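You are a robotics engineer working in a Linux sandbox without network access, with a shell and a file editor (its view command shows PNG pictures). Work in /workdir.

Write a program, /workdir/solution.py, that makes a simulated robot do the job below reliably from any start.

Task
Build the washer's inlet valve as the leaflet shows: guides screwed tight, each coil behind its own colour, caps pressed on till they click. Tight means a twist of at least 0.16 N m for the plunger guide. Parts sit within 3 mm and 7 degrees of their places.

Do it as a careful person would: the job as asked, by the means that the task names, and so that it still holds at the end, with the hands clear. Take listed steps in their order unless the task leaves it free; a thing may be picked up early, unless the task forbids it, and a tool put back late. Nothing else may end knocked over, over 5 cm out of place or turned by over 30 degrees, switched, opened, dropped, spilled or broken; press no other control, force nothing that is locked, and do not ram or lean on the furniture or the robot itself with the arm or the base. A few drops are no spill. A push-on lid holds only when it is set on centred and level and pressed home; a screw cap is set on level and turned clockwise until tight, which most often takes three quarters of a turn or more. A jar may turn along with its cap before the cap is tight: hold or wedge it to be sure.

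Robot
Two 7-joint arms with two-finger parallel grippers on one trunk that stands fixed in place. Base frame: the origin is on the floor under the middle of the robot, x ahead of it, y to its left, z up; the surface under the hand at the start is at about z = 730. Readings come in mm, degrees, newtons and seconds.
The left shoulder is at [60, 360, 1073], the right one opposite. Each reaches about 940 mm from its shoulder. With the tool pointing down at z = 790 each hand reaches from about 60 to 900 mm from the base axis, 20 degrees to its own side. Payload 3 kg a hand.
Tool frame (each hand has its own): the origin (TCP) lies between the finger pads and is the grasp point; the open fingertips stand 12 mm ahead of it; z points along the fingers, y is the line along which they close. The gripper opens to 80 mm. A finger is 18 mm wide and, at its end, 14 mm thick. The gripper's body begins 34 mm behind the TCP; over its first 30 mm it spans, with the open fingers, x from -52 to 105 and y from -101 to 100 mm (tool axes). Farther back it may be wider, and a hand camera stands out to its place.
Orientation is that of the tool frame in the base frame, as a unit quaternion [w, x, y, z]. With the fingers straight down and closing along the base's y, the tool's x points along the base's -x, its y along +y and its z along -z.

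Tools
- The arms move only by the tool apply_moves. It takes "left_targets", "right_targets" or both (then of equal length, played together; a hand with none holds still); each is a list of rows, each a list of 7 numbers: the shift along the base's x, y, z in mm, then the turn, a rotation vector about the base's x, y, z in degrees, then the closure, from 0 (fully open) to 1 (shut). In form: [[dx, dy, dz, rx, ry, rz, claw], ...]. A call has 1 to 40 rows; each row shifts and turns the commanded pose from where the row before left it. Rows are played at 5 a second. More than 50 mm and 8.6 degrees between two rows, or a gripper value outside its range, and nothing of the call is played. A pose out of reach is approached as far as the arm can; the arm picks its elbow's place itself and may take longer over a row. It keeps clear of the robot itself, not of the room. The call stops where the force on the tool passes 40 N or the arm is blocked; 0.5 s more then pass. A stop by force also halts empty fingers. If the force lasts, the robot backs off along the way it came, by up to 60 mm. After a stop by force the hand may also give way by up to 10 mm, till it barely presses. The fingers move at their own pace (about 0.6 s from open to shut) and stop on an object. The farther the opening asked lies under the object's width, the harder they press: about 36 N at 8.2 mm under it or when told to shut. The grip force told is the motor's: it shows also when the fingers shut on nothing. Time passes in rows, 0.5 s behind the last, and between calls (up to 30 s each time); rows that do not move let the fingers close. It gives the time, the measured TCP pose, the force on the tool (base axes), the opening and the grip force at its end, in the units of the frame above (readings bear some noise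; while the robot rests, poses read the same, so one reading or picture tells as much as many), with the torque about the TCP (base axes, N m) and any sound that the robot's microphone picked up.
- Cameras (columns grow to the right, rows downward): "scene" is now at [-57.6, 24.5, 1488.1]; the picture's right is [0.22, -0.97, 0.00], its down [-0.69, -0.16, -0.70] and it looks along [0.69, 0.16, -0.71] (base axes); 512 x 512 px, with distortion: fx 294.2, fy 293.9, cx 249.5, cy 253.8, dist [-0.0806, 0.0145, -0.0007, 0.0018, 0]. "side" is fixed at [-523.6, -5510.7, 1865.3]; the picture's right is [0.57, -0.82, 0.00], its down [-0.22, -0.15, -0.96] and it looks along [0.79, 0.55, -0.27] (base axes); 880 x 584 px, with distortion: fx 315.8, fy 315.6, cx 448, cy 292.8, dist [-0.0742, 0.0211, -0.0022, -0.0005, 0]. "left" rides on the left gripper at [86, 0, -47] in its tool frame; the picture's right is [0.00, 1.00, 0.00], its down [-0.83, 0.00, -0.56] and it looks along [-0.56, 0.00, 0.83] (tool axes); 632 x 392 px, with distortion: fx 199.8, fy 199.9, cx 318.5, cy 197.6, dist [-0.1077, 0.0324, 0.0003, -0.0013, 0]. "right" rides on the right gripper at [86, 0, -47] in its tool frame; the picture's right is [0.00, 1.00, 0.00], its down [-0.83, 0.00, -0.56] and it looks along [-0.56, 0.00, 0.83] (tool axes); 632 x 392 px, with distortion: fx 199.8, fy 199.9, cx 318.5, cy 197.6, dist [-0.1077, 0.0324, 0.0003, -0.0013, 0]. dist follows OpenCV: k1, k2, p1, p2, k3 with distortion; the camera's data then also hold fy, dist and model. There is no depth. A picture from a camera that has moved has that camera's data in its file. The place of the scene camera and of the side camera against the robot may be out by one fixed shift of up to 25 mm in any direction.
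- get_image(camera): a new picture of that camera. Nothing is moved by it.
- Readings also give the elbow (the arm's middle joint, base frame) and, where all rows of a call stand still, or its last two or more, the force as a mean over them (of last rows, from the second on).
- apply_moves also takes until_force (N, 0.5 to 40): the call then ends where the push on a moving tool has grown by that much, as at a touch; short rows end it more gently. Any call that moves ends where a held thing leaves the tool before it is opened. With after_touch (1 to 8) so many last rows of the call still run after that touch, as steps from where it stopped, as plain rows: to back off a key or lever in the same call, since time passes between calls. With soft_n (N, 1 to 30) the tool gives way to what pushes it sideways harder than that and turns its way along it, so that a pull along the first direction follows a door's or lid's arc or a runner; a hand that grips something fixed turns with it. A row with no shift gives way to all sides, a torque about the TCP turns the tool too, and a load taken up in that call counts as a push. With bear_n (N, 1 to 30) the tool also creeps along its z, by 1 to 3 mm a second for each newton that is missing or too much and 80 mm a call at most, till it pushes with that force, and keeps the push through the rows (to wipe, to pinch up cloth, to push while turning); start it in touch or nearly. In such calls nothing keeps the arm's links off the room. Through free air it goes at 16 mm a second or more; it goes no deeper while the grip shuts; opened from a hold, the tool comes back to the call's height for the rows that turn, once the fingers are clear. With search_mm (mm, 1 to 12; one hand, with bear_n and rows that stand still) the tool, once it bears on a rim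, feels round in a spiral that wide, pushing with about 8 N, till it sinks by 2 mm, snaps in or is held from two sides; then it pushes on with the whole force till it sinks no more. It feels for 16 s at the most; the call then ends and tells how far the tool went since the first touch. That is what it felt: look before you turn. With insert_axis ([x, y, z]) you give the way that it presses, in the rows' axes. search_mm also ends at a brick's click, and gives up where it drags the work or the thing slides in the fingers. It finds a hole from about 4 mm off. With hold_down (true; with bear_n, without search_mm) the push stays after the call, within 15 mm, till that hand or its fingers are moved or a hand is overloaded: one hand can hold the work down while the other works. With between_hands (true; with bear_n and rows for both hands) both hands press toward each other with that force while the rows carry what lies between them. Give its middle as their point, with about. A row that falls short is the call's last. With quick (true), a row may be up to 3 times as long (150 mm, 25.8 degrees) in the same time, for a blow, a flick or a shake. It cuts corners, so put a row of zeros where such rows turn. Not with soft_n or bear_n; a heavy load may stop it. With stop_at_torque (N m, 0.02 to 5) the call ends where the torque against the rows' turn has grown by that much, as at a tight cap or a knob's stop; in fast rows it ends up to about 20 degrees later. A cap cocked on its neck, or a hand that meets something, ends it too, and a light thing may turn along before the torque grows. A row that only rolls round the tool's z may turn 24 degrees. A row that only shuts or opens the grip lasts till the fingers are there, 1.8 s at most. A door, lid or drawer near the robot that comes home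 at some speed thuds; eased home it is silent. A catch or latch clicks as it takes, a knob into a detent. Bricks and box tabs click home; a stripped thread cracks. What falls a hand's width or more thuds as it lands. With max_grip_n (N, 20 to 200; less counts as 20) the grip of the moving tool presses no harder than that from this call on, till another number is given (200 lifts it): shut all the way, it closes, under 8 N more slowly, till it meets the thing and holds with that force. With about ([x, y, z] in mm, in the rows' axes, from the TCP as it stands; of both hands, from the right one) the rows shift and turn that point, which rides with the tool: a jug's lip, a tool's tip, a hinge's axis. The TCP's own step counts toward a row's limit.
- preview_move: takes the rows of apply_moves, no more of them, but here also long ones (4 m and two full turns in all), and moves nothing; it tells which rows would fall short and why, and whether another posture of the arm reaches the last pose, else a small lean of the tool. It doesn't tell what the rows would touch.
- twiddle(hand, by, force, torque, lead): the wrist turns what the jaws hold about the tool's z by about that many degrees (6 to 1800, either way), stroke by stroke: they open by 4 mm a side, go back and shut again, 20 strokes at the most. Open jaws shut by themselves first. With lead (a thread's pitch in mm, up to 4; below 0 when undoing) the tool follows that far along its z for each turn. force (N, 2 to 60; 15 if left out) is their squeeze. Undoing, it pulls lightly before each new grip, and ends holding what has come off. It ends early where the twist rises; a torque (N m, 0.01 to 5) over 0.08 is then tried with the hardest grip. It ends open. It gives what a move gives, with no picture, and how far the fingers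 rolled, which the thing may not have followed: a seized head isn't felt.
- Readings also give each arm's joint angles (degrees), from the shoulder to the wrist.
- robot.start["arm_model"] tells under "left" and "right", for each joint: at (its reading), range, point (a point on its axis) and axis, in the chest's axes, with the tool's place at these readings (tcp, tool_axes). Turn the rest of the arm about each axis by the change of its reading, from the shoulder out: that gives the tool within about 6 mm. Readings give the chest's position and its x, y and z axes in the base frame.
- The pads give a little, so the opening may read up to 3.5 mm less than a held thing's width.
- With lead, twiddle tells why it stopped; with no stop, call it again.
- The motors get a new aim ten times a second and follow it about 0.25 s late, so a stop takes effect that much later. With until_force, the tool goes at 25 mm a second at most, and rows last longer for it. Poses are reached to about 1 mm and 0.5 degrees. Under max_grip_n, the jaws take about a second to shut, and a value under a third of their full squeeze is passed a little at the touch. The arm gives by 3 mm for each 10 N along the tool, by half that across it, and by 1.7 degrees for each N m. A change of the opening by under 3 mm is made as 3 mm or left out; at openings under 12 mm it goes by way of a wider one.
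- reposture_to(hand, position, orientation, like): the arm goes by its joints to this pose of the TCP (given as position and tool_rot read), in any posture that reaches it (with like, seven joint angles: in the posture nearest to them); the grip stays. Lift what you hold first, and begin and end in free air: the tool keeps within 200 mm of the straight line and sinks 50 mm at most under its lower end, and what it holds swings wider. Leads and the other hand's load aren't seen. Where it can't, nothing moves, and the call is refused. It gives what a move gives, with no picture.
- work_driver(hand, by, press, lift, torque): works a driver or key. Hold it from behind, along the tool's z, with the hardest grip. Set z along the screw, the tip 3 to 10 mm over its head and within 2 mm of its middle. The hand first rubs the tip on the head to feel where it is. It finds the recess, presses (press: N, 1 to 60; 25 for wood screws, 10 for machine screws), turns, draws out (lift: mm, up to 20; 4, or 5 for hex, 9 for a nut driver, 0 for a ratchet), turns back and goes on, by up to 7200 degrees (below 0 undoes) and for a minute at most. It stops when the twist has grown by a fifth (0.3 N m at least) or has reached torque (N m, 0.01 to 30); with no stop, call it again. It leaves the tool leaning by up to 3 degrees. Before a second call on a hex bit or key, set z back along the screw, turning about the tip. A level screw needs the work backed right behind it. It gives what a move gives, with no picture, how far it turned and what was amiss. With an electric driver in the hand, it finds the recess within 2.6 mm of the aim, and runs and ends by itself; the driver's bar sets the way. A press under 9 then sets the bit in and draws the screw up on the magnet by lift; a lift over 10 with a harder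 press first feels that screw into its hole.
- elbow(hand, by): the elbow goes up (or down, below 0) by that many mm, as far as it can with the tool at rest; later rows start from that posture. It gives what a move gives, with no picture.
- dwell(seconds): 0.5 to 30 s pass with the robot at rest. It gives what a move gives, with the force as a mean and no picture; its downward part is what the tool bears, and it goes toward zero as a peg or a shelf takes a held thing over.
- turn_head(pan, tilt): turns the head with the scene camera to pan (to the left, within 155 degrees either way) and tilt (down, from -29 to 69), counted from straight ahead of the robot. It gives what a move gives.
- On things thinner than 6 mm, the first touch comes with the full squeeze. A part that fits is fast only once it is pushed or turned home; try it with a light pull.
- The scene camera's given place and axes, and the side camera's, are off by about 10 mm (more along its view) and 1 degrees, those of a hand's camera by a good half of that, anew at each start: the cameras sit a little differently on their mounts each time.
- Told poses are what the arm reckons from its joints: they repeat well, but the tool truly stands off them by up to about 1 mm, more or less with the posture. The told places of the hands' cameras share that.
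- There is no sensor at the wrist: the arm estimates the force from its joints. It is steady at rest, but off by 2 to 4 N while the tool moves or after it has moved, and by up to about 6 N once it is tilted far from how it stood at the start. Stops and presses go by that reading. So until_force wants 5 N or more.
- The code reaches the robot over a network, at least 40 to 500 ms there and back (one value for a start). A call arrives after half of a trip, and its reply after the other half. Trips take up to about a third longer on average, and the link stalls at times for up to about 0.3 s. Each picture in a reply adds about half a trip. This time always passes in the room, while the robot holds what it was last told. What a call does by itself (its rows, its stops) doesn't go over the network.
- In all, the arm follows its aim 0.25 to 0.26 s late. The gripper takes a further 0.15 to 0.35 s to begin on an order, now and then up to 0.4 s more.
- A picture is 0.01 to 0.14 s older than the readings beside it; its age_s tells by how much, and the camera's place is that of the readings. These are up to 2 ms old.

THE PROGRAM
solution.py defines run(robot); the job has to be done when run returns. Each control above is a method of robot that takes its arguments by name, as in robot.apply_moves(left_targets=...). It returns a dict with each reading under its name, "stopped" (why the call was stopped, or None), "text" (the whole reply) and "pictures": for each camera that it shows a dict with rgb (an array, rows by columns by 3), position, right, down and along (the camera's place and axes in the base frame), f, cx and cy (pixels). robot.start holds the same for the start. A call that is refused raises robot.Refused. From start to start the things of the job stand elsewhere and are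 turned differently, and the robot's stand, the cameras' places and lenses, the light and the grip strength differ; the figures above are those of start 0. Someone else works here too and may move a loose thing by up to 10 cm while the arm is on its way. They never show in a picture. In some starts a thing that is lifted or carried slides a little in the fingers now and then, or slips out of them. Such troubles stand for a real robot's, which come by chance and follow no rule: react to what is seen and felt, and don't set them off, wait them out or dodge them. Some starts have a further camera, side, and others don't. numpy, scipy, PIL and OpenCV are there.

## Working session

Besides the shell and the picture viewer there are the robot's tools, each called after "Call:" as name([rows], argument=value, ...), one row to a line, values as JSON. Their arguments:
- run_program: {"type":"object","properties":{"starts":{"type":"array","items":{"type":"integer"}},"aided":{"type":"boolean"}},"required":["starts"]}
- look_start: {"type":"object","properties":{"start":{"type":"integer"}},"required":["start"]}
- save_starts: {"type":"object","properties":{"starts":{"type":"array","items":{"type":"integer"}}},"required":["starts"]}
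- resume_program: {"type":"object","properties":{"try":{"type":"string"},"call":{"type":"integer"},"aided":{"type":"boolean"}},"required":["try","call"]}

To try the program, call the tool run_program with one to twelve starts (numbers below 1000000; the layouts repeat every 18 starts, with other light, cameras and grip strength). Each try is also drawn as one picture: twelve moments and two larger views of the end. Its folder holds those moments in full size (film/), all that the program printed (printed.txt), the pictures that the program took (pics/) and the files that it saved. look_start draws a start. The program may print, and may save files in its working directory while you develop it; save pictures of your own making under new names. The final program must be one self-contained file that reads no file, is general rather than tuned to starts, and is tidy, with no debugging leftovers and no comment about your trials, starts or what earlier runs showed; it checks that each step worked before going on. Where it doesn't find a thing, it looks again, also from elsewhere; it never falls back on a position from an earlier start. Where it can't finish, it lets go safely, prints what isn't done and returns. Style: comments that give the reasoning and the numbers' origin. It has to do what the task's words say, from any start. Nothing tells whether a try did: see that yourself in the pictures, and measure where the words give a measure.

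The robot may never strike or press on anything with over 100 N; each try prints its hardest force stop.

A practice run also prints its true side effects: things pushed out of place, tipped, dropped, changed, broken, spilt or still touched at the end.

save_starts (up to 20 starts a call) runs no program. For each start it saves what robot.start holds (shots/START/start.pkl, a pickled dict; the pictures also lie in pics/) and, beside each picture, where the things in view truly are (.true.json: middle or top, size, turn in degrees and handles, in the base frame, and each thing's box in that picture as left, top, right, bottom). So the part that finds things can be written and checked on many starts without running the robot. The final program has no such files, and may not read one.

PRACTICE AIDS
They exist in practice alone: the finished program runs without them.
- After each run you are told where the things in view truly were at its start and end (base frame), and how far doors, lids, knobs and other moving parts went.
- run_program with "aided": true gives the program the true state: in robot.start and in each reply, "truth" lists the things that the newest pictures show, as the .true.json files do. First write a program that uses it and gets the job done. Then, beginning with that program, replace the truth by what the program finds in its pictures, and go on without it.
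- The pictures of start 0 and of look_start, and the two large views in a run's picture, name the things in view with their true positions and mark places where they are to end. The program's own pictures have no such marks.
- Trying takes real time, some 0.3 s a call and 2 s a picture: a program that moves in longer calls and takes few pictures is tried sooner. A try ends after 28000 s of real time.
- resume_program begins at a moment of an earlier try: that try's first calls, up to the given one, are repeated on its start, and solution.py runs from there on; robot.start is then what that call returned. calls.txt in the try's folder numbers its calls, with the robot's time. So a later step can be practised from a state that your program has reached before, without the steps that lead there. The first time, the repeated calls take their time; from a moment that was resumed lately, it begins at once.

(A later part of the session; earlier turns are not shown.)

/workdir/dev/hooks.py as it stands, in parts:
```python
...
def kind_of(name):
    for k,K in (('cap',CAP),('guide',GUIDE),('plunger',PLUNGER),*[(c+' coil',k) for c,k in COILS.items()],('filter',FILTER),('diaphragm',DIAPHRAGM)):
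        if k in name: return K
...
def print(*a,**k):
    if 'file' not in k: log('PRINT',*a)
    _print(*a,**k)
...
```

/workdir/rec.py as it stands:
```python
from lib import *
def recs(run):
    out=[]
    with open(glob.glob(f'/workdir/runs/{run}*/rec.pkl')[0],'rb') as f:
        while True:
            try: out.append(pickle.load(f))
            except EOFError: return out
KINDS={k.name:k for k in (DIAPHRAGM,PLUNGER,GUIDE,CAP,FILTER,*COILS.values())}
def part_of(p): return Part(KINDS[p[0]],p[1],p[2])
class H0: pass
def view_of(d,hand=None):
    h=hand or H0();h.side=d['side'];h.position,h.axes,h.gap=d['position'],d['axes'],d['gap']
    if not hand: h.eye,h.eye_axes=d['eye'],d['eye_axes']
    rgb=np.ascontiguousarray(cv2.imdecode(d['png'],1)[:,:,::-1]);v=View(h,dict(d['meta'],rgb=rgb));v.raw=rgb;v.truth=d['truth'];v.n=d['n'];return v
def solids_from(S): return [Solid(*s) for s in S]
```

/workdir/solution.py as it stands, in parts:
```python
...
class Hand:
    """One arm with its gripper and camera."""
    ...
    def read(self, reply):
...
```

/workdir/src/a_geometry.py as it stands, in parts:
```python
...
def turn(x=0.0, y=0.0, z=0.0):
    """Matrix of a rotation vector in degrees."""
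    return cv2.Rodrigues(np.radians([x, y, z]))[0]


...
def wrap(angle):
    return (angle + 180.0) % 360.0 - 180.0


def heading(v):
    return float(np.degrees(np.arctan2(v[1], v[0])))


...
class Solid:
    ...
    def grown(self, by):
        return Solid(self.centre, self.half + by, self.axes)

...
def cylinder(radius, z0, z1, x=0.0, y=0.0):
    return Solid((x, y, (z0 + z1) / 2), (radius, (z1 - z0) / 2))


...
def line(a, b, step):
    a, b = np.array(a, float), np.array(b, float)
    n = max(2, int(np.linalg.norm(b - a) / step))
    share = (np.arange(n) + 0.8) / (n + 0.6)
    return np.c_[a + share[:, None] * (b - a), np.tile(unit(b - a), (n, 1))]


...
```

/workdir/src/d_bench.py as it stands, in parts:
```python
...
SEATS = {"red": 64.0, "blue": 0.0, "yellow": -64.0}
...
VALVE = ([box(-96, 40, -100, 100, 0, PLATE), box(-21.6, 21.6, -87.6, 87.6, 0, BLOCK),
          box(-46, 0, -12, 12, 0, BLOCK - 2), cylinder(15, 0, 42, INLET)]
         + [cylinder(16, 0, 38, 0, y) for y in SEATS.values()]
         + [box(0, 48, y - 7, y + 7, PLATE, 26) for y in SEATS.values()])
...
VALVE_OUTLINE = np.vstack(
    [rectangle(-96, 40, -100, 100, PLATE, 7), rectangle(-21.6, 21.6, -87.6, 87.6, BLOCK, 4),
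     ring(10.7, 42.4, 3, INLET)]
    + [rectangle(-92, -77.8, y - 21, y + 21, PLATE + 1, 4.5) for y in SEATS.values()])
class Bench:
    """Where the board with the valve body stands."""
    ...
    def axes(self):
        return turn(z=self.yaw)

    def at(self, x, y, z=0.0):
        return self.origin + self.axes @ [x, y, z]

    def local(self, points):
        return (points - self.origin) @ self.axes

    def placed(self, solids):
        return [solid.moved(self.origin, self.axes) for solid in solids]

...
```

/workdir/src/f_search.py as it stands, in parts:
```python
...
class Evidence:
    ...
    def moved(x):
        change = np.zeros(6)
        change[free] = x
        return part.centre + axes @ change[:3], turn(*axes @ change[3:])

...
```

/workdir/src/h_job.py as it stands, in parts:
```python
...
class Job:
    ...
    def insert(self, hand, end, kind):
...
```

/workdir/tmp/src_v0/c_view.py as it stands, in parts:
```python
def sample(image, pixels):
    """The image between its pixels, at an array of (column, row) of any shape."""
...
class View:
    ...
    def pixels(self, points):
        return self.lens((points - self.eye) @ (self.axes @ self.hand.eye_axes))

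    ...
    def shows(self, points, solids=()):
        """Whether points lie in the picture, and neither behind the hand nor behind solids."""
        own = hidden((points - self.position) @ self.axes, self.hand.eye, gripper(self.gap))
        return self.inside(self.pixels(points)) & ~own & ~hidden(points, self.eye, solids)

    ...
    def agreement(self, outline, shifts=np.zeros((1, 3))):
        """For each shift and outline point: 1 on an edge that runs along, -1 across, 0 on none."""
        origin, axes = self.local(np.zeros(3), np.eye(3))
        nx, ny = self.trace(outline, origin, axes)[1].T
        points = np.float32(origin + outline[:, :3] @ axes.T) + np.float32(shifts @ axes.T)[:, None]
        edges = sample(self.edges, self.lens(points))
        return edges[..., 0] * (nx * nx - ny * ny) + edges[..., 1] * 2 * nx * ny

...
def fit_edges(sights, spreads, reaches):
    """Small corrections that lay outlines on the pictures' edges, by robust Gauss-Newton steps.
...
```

View /workdir/tmp/a.png

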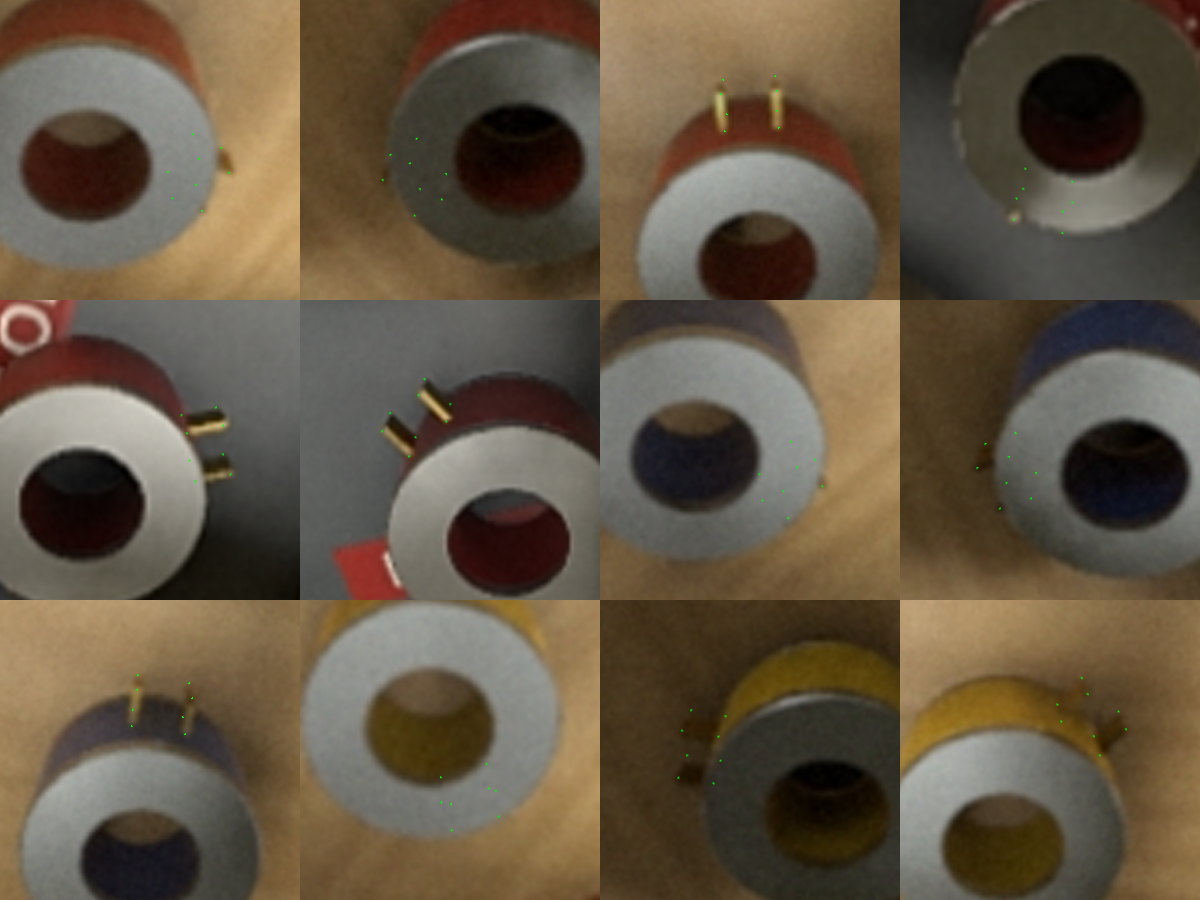

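```bash
cd /workdir && cat > tmp/coil2.py <<'E'
import sys;sys.path.insert(0,'.')
from rec import *
import matplotlib
E
cat > tmp/coil2.py <<'E'
import sys;sys.path.insert(0,'.')
from rec import *
from scipy.ndimage import median_filter
TH=np.arange(0,360,1.)
def edge_score(p,V,solids,h=3,w=.6):
    O=np.vstack([l for y in (-4,4) for l in (line((18,y-w,h),(22.7,y-w,h),.8),line((18,y+w,h),(22.7,y+w,h),.8),line((18,y,-h),(22.7,y,-h),.8),line((22.7,y,-h),(22.7,y,h),1))])
    A=np.vstack([placed(O,p.centre,turn(z=t)) for t in TH]);s=0;n=8
    for v in V:
        vis=v.shows(A[:,:3],solids+[q.grown(1) for q in p.solids])
        s=s+(v.agreement(A)[0]*vis).reshape(360,-1).sum(1);n=n+vis.reshape(360,-1).sum(1)
    return s/n
def blob_score(p,V,solids,h=2.5):
    P=np.array([(x,y,z) for y in (-4,4) for x in np.arange(18.2,22.4,1) for z in (-h,0,h*.8,h*1.2)])
    A=np.array([p.centre+P@turn(z=t).T for t in TH]);s=0;n=8
    for v in V:
        vis=v.shows(A.reshape(-1,3),solids+[q.grown(1) for q in p.solids]).reshape(360,-1)
        c=sample(v.tone,v.pixels(A));d=np.linalg.norm(c-median_filter(c,(61,1,1),mode='wrap'),axis=2)
        s=s+(d/(d+.3)*vis).sum(1);n=n+vis.sum(1)
    return s/n
for r in [r for run in sys.argv[1:] for r in recs(run) if r['what']=='inspect' and 'coil' in r['seen'][0]]:
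    p=part_of(r['seen']);V=[view_of(v) for v in r['views']];S=solids_from(r['solids'])
    t=[t for v in V for t in v.truth if kind_of(t['name']) is p.kind][0]
    tr=(t['yaw']+90 if t['tilt']<90 else t['yaw']-90);o=f'{p.kind.name} {tr}: '
    for f in (edge_score,blob_score):
        s=f(p,V,S);i=s.argmax();far=np.abs(wrap(TH-i))>10;o+=f' | {wrap(i-tr):.0f} {s[i]:.2f} second {s[far].max():.2f} at {wrap(TH[far][s[far].argmax()]-i):.0f}'
    print(o)
E
python3 tmp/coil2.py 017
cat > tmp/valve1.py <<'E'
import sys;sys.path.insert(0,'.')
from rec import *
R=recs('017');b=Bench(*R[0]['bench']);print(b.origin)
for r in R:
    if r['what'] not in ('check_hold','mount'): continue
    v=view_of(r['views'][0]);p=part_of(r['seen'])
    S=b.placed(VALVE)+[s.grown(1.5) for s in p.solids]+[cylinder(22,0,95,0,y).moved(b.origin,b.axes) for y in SEATS.values() if r['n']>200]
    out=''
    for name,O in (('all',VALVE_OUTLINE),):
        pts=placed(O,b.origin,b.axes)[:,:3];o=O[v.shows(pts,S)]
        def frame(x): return v.local(b.at(x[0],x[1],x[3]),turn(z=b.yaw+x[2]))
        for sp in ([2,2,1,.01],[2,2,1,1]):
            x=fit_edges([(v,o,frame)],sp,(4,3,2,1.5));out+=f' {len(o)} {x} ag {v.agreement(placed(o,b.at(x[0],x[1],x[3]),turn(z=b.yaw+x[2]))).mean():.2f}'
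    print(r['n'],r['what'][:5],p.kind.name[:5],v.hand.side[0],int(heading(v.axes[:,1])-90),out)
E
python3 tmp/valve1.py | head -24
```

```text
red coil 0.0:  | 2 0.25 second 0.00 at 21 | 1 0.56 second 0.34 at -23
red coil -219.0:  | 0 0.42 second 0.17 at 88 | 0 0.56 second 0.46 at 92
red coil 25.0:  | 0 0.51 second 0.13 at 19 | -1 0.64 second 0.48 at 106
blue coil 0.0:  | -3 0.21 second 0.00 at 25 | 0 0.45 second 0.30 at -21
yellow coil -38.0:  | 0 0.26 second 0.14 at -20 | 1 0.51 second 0.34 at -22
[740.51 -20.29 739.11]
44 check diaph l -30  229 [ 0.07  0.25 -0.01 -0.  ] ag 0.74 229 [ 0.06  0.18 -0.01 -0.27] ag 0.75
49 mount diaph l -29  236 [-0.49  0.05 -0.   -0.  ] ag 0.77 236 [-0.5  -0.08  0.01 -0.28] ag 0.77
58 check diaph l -30  208 [-0.29 -0.19 -0.04 -0.  ] ag 0.74 208 [-0.32 -0.07 -0.01 -0.74] ag 0.77
63 mount diaph l -30  222 [-0.09 -0.06 -0.04 -0.  ] ag 0.76 222 [-0.08 -0.04 -0.03 -0.23] ag 0.75
72 check diaph l -29  137 [-0.95  0.83  0.39 -0.  ] ag 0.69 137 [-0.47 -0.2  -0.09 -0.96] ag 0.76
77 mount diaph l -29  137 [-0.75  0.59  0.26 -0.  ] ag 0.72 137 [-0.4  -0.2  -0.11 -0.95] ag 0.76
86 check plung l -14  244 [-0.2   0.22  0.02 -0.  ] ag 0.76 244 [-0.19  0.15  0.03 -0.42] ag 0.77
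91 mount plung l -14  260 [-0.37  0.09  0.01 -0.  ] ag 0.76 260 [-0.34 -0.05  0.02 -0.57] ag 0.77
100 check plung l -30  241 [-0.47 -0.07  0.01 -0.  ] ag 0.71 241 [-0.46 -0.09  0.02 -0.31] ag 0.71
105 mount plung l -30  255 [-0.32 -0.33 -0.07 -0.  ] ag 0.74 255 [-0.26 -0.29 -0.09 -0.62] ag 0.75
114 check plung l -179  202 [-0.2  -0.64  0.06  0.  ] ag 0.79 202 [-0.01 -0.74  0.07  0.39] ag 0.79
119 mount plung l -180  225 [ 0.06 -0.52 -0.01 -0.  ] ag 0.83 225 [-0.01 -0.49 -0.04 -0.11] ag 0.83
128 check guide l -15  255 [-0.21  0.02  0.02 -0.  ] ag 0.80 255 [-0.19 -0.04  0.02 -0.24] ag 0.80
133 mount guide l -14  260 [-0.35  0.04  0.03 -0.  ] ag 0.78 260 [-0.34 -0.02  0.04 -0.16] ag 0.78
172 check guide l -14  257 [-0.4   0.02 -0.02 -0.  ] ag 0.74 257 [-0.37  0.01 -0.01 -0.47] ag 0.74
177 mount guide l -14  260 [-0.14  0.04 -0.03 -0.  ] ag 0.73 260 [-0.1   0.   -0.02 -0.54] ag 0.73
216 check guide l -29  127 [ 1.11 -0.77 -0.1   0.  ] ag 0.43 127 [ 0.94 -0.58  0.01  0.34] ag 0.43
221 mount guide l -29  126 [ 1.4  -1.7  -1.07  0.  ] ag 0.46 126 [ 1.26 -1.59 -0.95  0.68] ag 0.46
302 check red c r 0  210 [ 0.01  0.96 -0.51  0.  ] ag 0.31 210 [ 0.24  0.84 -0.68 -0.04] ag 0.33
350 check red c l 0  208 [ 0.68  0.7  -0.92  0.  ] ag 0.39 208 [ 0.63  0.82 -0.89 -0.37] ag 0.40
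397 check red c l -194  107 [ 3.5  -0.82 -3.53 -0.  ] ag 0.84 107 [ 3.48 -0.83 -3.52 -0.16] ag 0.84
404 mount red c l -194  123 [ 3.87 -0.92 -3.77  0.  ] ag 0.85 123 [ 4.   -0.9  -3.79  0.29] ag 0.86
420 check blue  r 0  212 [ 0.72  0.8  -0.48  0.  ] ag 0.31 212 [ 0.7   0.88 -0.44  0.74] ag 0.32
```

```bash
cd /workdir && cat > dev/exp2.py <<'E'
def run(robot):
    R=Hand(robot,'right')
    def raw(rows,**k):
        R.read(robot.apply_moves(right_targets=rows,**k));print(R.pose,R.reply['stopped'],[l for l in R.reply['text'].split('\n') if not l.startswith(('left_','right_','chest','head','clock'))])
    raw([[0,-40,0,0,0,0,0]]*6)
    raw([[40,0,0,0,0,0,0]]*8)
    raw([[-40,0,0,0,0,0,0]]*2)
    raw([[-40,0,0,0,0,0,0]]*6)
    print(list(R.reply))
    raw([[0,0,0,0,0,-8,0]]*22)
    raw([[0,0,0,0,0,8,0]]*22)
    print(R.reply['right_joint angles'],robot.start['arm_model']['right']['range'])
E
cat src/*.py dev/hooks.py dev/exp2.py > solution.py
```

```text
(no output)
```

Call:
run_program(starts=[12], aided=true)

```text
start 12: the program ran to its end; ended at 18 s after 6 calls; force stops 0; side effects: none; picture: runs/019_start12/film.png
truly, at the start (base frame, mm): diaphragm middle [559.0, 20.0, 751.0], turned -49.0 degrees; plunger middle [769.0, 296.0, 758.0], turned 49.0 degrees; red coil middle [732.0, -285.0, 753.0], turned -90.0 degrees; diaphragm middle [542.0, -68.0, 751.0], turned -136.0 degrees; plunger middle [593.0, -77.0, 758.0], turned 4.0 degrees; blue coil middle [562.0, -190.0, 753.0], turned -90.0 degrees; diaphragm middle [577.0, 277.0, 751.0], turned 79.0 degrees; plunger middle [793.0, 137.0, 758.0], turned 36.0 degrees; yellow coil middle [724.0, -213.0, 753.0], turned -128.0 degrees; inlet filter middle [784.0, -237.0,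 762.0], turned -86.0 degrees; plunger guide middle [740.0, 150.0, 771.0], turned -90.0 degrees; coil cap middle [645.0, -180.0, 746.0], turned -90.0 degrees; plunger guide middle [755.0, 230.0, 771.0], turned -90.0 degrees; coil cap middle [645.0, -242.0, 746.0], turned -90.0 degrees; plunger guide middle [640.0, 265.0, 771.0], turned -90.0 degrees; coil cap middle [639.0, -284.0, 746.0], turned -176.0 degrees
truly, at the end (base frame, mm): diaphragm middle [559.0, 20.0, 751.0], turned -49.0 degrees; plunger middle [769.0, 296.0, 758.0], turned 49.0 degrees; red coil middle [732.0, -285.0, 753.0], turned -90.0 degrees; diaphragm middle [542.0, -68.0, 751.0], turned -136.0 degrees; plunger middle [593.0, -77.0, 758.0], turned 4.0 degrees; blue coil middle [562.0, -190.0, 753.0], turned -90.0 degrees; diaphragm middle [577.0, 277.0, 751.0], turned 79.0 degrees; plunger middle [793.0, 137.0, 758.0], turned 36.0 degrees; yellow coil middle [724.0, -213.0, 753.0], turned -128.0 degrees; inlet filter middle [784.0, -237.0, 762.0], turned -86.0 degrees; plunger guide middle [740.0, 150.0, 771.0], turned -90.0 degrees; coil cap middle [645.0, -180.0, 746.0], turned -90.0 degrees; plunger guide middle [755.0, 230.0, 771.0], turned -90.0 degrees; coil cap middle [645.0, -242.0, 746.0], turned -90.0 degrees; plunger guide middle [640.0, 265.0, 771.0], turned -90.0 degrees; coil cap middle [639.0, -284.0, 746.0], turned -176.0 degrees
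[ 602.6 -508.7 1069.3    0.    -0. ] None ["right joints allow a turn about the tool's z of: [130.0, -190.0]"]
[ 824.3 -508.  1068.1   -0.    -0. ] None ['right hand out of reach, approached as far as the arm can: row 6 (row 6: the arm is stretched; short by 19.0 mm and 0.0 degrees)', "right joints allow a turn about the tool's z of: [130.0, -200.0]"]
[ 745.  -507.4 1068.    -0.    -0. ] None ["right joints allow a turn about the tool's z of: [140.0, -200.0]"]
[ 504.3 -507.9 1068.4    0.    -0.2] None ["right joints allow a turn about the tool's z of: [140.0, -200.0]"]
['stopped', 'text', 'clock', 'left_position', 'left_tool_rot', 'left_force', 'left_moment', 'left_finger_gap', 'left_gripper_force', 'left_joint angles', 'left_elbow', 'right_position', 'right_tool_rot', 'right_force', 'right_moment', 'right_finger_gap', 'right_gripper_force', 'right_joint angles', 'right_elbow', "right joints allow a turn about the tool's z of", 'chest position', 'chest axes', 'head pan, tilt', 'truth', 'pictures']
[ 504.8 -508.7 1068.2 -176.3    0.1] None ["right joints allow a turn about the tool's z of: [0.0, -360.0]"]
[ 504.7 -507.9 1068.    -0.1    0.2] None ["right joints allow a turn about the tool's z of: [180.0, -180.0]"]
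[-76.7, -23.1, 54.2, 132.9, 20.8, 62.9, -34.6] [[-164.0, 164.0], [-99.0, 99.0], [-164.0, 164.0], [6.0, 174.0], [-164.0, 164.0], [-33.0, 179.0], [-209.0, 119.0]]
```

```bash
cd /workdir && ls && wc -l src/*.py dev/*.py && cat mk.sh && cat src/a_geometry.py src/b_hand.py
```

```text
__pycache__
ba0.py
ba1.py
body.py
dev
devlib.py
dv.py
geo.py
lib.py
mk.sh
pics
pr.sh
rec.py
runs
sheet.py
shots
solution.py
src
start0
tmp
  129 src/a_geometry.py
  145 src/b_hand.py
  127 src/c_view.py
  161 src/d_bench.py
   90 src/e_parts.py
  190 src/f_search.py
  198 src/g_plan.py
  249 src/h_job.py
   45 dev/exp1.py
   12 dev/exp2.py
   78 dev/hooks.py
 1424 total
#!/bin/bash
cd /workdir
if [ "$1" = final ]; then cat src/*.py > solution.py; else cat src/*.py dev/hooks.py > solution.py; fi
python3 -m py_compile solution.py && wc -l solution.py
import functools
import itertools

import cv2
import numpy as np
from scipy.spatial.transform import Rotation

UP = np.array([0.0, 0.0, 1.0])
FINGERS_DOWN = np.diag([-1.0, 1.0, -1.0])


def turn(x=0.0, y=0.0, z=0.0):
    """Matrix of a rotation vector in degrees."""
    return cv2.Rodrigues(np.radians([x, y, z]))[0]


def unit(v):
    return v / (np.linalg.norm(v, axis=-1, keepdims=True) + 1e-12)


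def wrap(angle):
    return (angle + 180.0) % 360.0 - 180.0


def heading(v):
    return float(np.degrees(np.arctan2(v[1], v[0])))


def axes_along(axis):
    """Axes whose z is the given one, reached from upright by the shortest turn."""
    tip = np.degrees(np.arccos(np.clip(axis[2], -1, 1)))
    return turn(*(tip * turn(z=heading(axis))[:, 1]))


class Solid:
    """A box (three half sizes) or a cylinder along its z (radius, half height)."""

    def __init__(self, centre, half, axes=np.eye(3)):
        self.centre, self.half, self.axes = np.array(centre, float), np.array(half, float), axes

    def moved(self, origin, axes):
        return Solid(origin + axes @ self.centre, self.half, axes @ self.axes)

    def grown(self, by):
        return Solid(self.centre, self.half + by, self.axes)

    def distance(self, points):
        """Distance of points from the surface, below 0 inside."""
        p = np.abs((points - self.centre) @ self.axes)
        if len(self.half) == 2:
            p = np.stack([np.hypot(p[..., 0], p[..., 1]), p[..., 2]], -1)
        p = p - self.half
        return np.linalg.norm(np.maximum(p, 0), axis=-1) + np.minimum(p.max(-1), 0)

    def points(self, step):
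        """Points all over the surface."""
        def span(half):
            return np.linspace(-half, half, int(2 * half / step) + 2)
        if len(self.half) == 3:
            p = np.stack(np.meshgrid(*map(span, self.half)), -1).reshape(-1, 3)
            p = p[np.isclose(np.abs(p), self.half).any(1)]
        else:
            p = np.vstack([ring(self.half[0], z, step)[:, :3] for z in span(self.half[1])])
        return self.centre + p @ self.axes.T

    def hides(self, points, eye, shrink=0.3):
        """Whether the sight lines pass through it; shrunk, so that its own outline stays seen."""
        p, d = (points - self.centre) @ self.axes, (eye - points) @ self.axes + 1e-9
        half = self.half - shrink
        flat = slice(0, 3) if len(half) == 3 else slice(-1, None)
        a, b = (-half[flat] - p[:, flat]) / d[:, flat], (half[flat] - p[:, flat]) / d[:, flat]
        first = np.maximum(np.minimum(a, b).max(1), 0)
        last = np.minimum(np.maximum(a, b).min(1), 1)
        if len(half) == 3:
            return first < last
        p, d = p[:, :2], d[:, :2]
        nearest = np.clip(-(p * d).sum(1) / (d * d).sum(1), first, last)
        return (first < last) & (np.linalg.norm(p + nearest[:, None] * d, axis=1) < half[0])


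def box(x0, x1, y0, y1, z0, z1):
    low, high = np.array([x0, y0, z0], float), np.array([x1, y1, z1], float)
    return Solid((low + high) / 2, np.abs(high - low) / 2)


def cylinder(radius, z0, z1, x=0.0, y=0.0):
    return Solid((x, y, (z0 + z1) / 2), (radius, (z1 - z0) / 2))


def hidden(points, eye, solids):
    covered = np.zeros(len(points), bool)
    for solid in solids:
        covered |= solid.hides(points, eye)
    return covered


def clear(points, solids):
    """Whether no point lies inside a solid."""
    low, high = points.min(0), points.max(0)
    for solid in solids:
        size = np.linalg.norm(solid.half)
        if np.linalg.norm(np.clip(solid.centre, low, high) - solid.centre) < size:
            if solid.distance(points).min() < 0:
                return False
    return True


# An outline is an array of rows: a point on an edge, then the edge's direction there.

def line(a, b, step):
    a, b = np.array(a, float), np.array(b, float)
    n = max(2, int(np.linalg.norm(b - a) / step))
    share = (np.arange(n) + 0.8) / (n + 0.6)
    return np.c_[a + share[:, None] * (b - a), np.tile(unit(b - a), (n, 1))]


def ring(radius, z, step, x=0.0, y=0.0):
    t = np.linspace(0, 2 * np.pi, max(10, int(2 * np.pi * radius / step)), endpoint=False)
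    c, s = np.cos(t), np.sin(t)
    return np.c_[x + radius * c, y + radius * s, z + 0 * t, -s, c, 0 * t]


def rectangle(x0, x1, y0, y1, z, step):
    corners = [(x0, y0, z), (x1, y0, z), (x1, y1, z), (x0, y1, z)]
    return np.vstack([line(corners[i - 1], corners[i], step) for i in range(4)])


def placed(outline, origin, axes):
    return np.c_[origin + outline[:, :3] @ axes.T, outline[:, 3:] @ axes.T]


class Failed(Exception):
    """A step didn't work; the caller may look again and try once more."""


# A pose is [x, y, z, yaw, pitch]. The jaws always close along a level line, so that they keep an
# upright part upright. At yaw 0 the camera is on the robot's side; pitch above 0 raises it.

def tool_axes(pose):
    return turn(z=pose[3]) @ turn(y=pose[4]) @ FINGERS_DOWN


def raised(pose, by):
    return pose + [0, 0, by, 0, 0]


def between(a, b, step=40.0, turn_step=8.0):
    """Poses from a (left out) to b, within a row's limits of 50 mm and 8.6 degrees."""
    d = np.subtract(b, a)
    n = int(np.ceil(max(np.linalg.norm(d[:3]) / step, np.hypot(*d[3:]) / turn_step, 1e-6)))
    return [a + d * (i + 1) / n for i in range(n)]


class Hand:
    """One arm with its gripper and camera."""

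    # From arm_model: the wrist lies 207 mm behind the TCP and 88 mm aside, and upper arm plus
    # forearm stretch to 719 mm.
    WRIST_BEHIND, WRIST_ASIDE, STRETCH = 207.0, 88.0, 712.0

    def __init__(self, robot, side):
        self.robot, self.side = robot, side
        self.sign = 1 if side == "left" else -1
        arm = robot.start["arm_model"][side]
        self.shoulder = np.add(robot.start["chest position"], arm["point"][0])
        self.roll_range = np.sort(self.sign * np.array(arm["range"][6]))
        # The camera in the tool frame, as the task gives it; calibration corrects both.
        self.eye = np.array([86.0, 0.0, -47.0])
        self.eye_axes = np.array([[0, -0.827, -0.562], [1, 0, 0], [0, -0.562, 0.827]])
        self.opening = 80.0
        # Out of the other arm's way, which wouldn't avoid this one's camera, and over the table.
        self.rest = np.array([380.0, self.sign * 450, 1050, 0, 0])
        self.read(robot.start)
        self.aim = self.position, self.axes

    def read(self, reply):
        self.reply = reply
        self.position = np.array(reply[self.side + "_position"], float)
        w, x, y, z = reply[self.side + "_tool_rot"]
        self.axes = Rotation.from_quat([x, y, z, w]).as_matrix()
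        self.gap = reply[self.side + "_finger_gap"]
        # The last joint tells which of the equal yaws, 360 degrees apart, the wrist is wound to.
        wound = self.bearing(self.position) + self.sign * reply[self.side + "_joint angles"][6]
        yaw = wound + wrap(heading(self.axes[:, 1]) - 90 - wound)
        fingers = turn(z=-yaw) @ self.axes[:, 2]
        self.pose = np.r_[self.position, yaw, np.degrees(np.arctan2(-fingers[0], -fingers[2]))]

    def bearing(self, point):
        return heading(point[:2] - self.shoulder[:2])

    def stretch(self, pose):
        """Distance from the shoulder to the wrist, with the wrist set off toward the shoulder."""
        fingers = tool_axes(pose)[:, 2]
        arm = pose[:3] - self.WRIST_BEHIND * fingers - self.shoulder
        along = arm @ fingers
        return np.hypot(along, np.linalg.norm(arm - along * fingers) - self.WRIST_ASIDE)

    def may_turn(self, point, yaw):
        """25 degrees of the last joint are left for the elbow's drift."""
        return self.roll_range[0] + 25 < yaw - self.bearing(point) < self.roll_range[1] - 25

    def may_reach(self, pose, slack=0.0):
        """A quick estimate, to spare most questions to the robot."""
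        return self.may_turn(pose, pose[3]) and self.stretch(pose) < self.STRETCH - slack

    def reaches(self, *stops):
        """Asks the robot whether the arm can follow through these poses."""
        poses = [self.pose]
        for stop in stops:
            poses += between(poses[-1], stop, 150, 45)
        return "fall short" not in self.robot.preview_move(**self.rows(poses[1:]))["text"]

    def drawn_in(self, pose):
        """The pose, moved toward the shoulder until the arm is no longer stretched."""
        pose = np.array(pose, float)
        while self.stretch(pose) > self.STRETCH - 15:
            pose[:2] += 5 * unit(self.shoulder[:2] - pose[:2])
        return pose

    def rows(self, poses):
        (position, axes), rows = self.aim, []
        for pose in poses:
            spin = Rotation.from_matrix(tool_axes(pose) @ axes.T).as_rotvec(degrees=True)
            rows.append([*map(float, np.r_[pose[:3] - position, spin]), 1 - self.opening / 80])
            position, axes = pose[:3], tool_axes(pose)
        return {self.side + "_targets": rows}

    def play(self, poses, **options):
        """Rows add to the last commanded pose, around which the arm settles within 0.5 mm.

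        So the reading only slowly corrects the aim, unless the arm has clearly ended elsewhere.
        """
        self.read(self.robot.apply_moves(**self.rows(poses), **options))
        trust = 1.0 if self.reply["stopped"] or self.miss(poses[-1]) > 1.5 else 0.3
        aim = poses[-1] + trust * (self.pose - poses[-1])
        slip = Rotation.from_matrix(self.axes @ tool_axes(poses[-1]).T).as_rotvec(degrees=True)
        self.aim = aim[:3], turn(*trust * slip) @ tool_axes(poses[-1])
        return self.reply

    def miss(self, pose):
        """How far the tool is from a pose; a degree counts as a millimetre."""
        return np.linalg.norm(self.pose - pose)

    def go(self, *stops):
        """Moves through the given poses and checks that the last one is reached."""
        poses = [self.pose]
        for stop in stops:
            poses += between(poses[-1], stop)
        poses.append(poses[-1])
        for i in range(1, len(poses), 40):
            if self.play(poses[i:i + 40])["stopped"]:
                raise Failed(f"the {self.side} hand was stopped on its way")
        if 3 < self.miss(poses[-1]) < 8:
            self.play(between(self.pose, poses[-1]) + poses[-1:])
        if self.miss(poses[-1]) > 3:
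            raise Failed(f"the {self.side} hand didn't arrive")

    def feel_to(self, pose, force=10):
        """Moves slowly and tells whether it got there without meeting anything.

        The force reading jumps by some newtons as the arm moves, so a first stop gets a second try.
        """
        for _ in range(2):
            way = between(self.pose, pose, 5)
            if not self.play(way + way[-1:], until_force=force)["stopped"] or self.miss(pose) < 1.5:
                break
        return self.miss(pose) < 2

    def jaws(self, opening, **options):
        self.opening = float(np.clip(opening, 0, 80))
        self.play([self.pose] * 3, **options)

    def look(self):
        return View(self, self.robot.get_image(camera=self.side)["pictures"][self.side])
```

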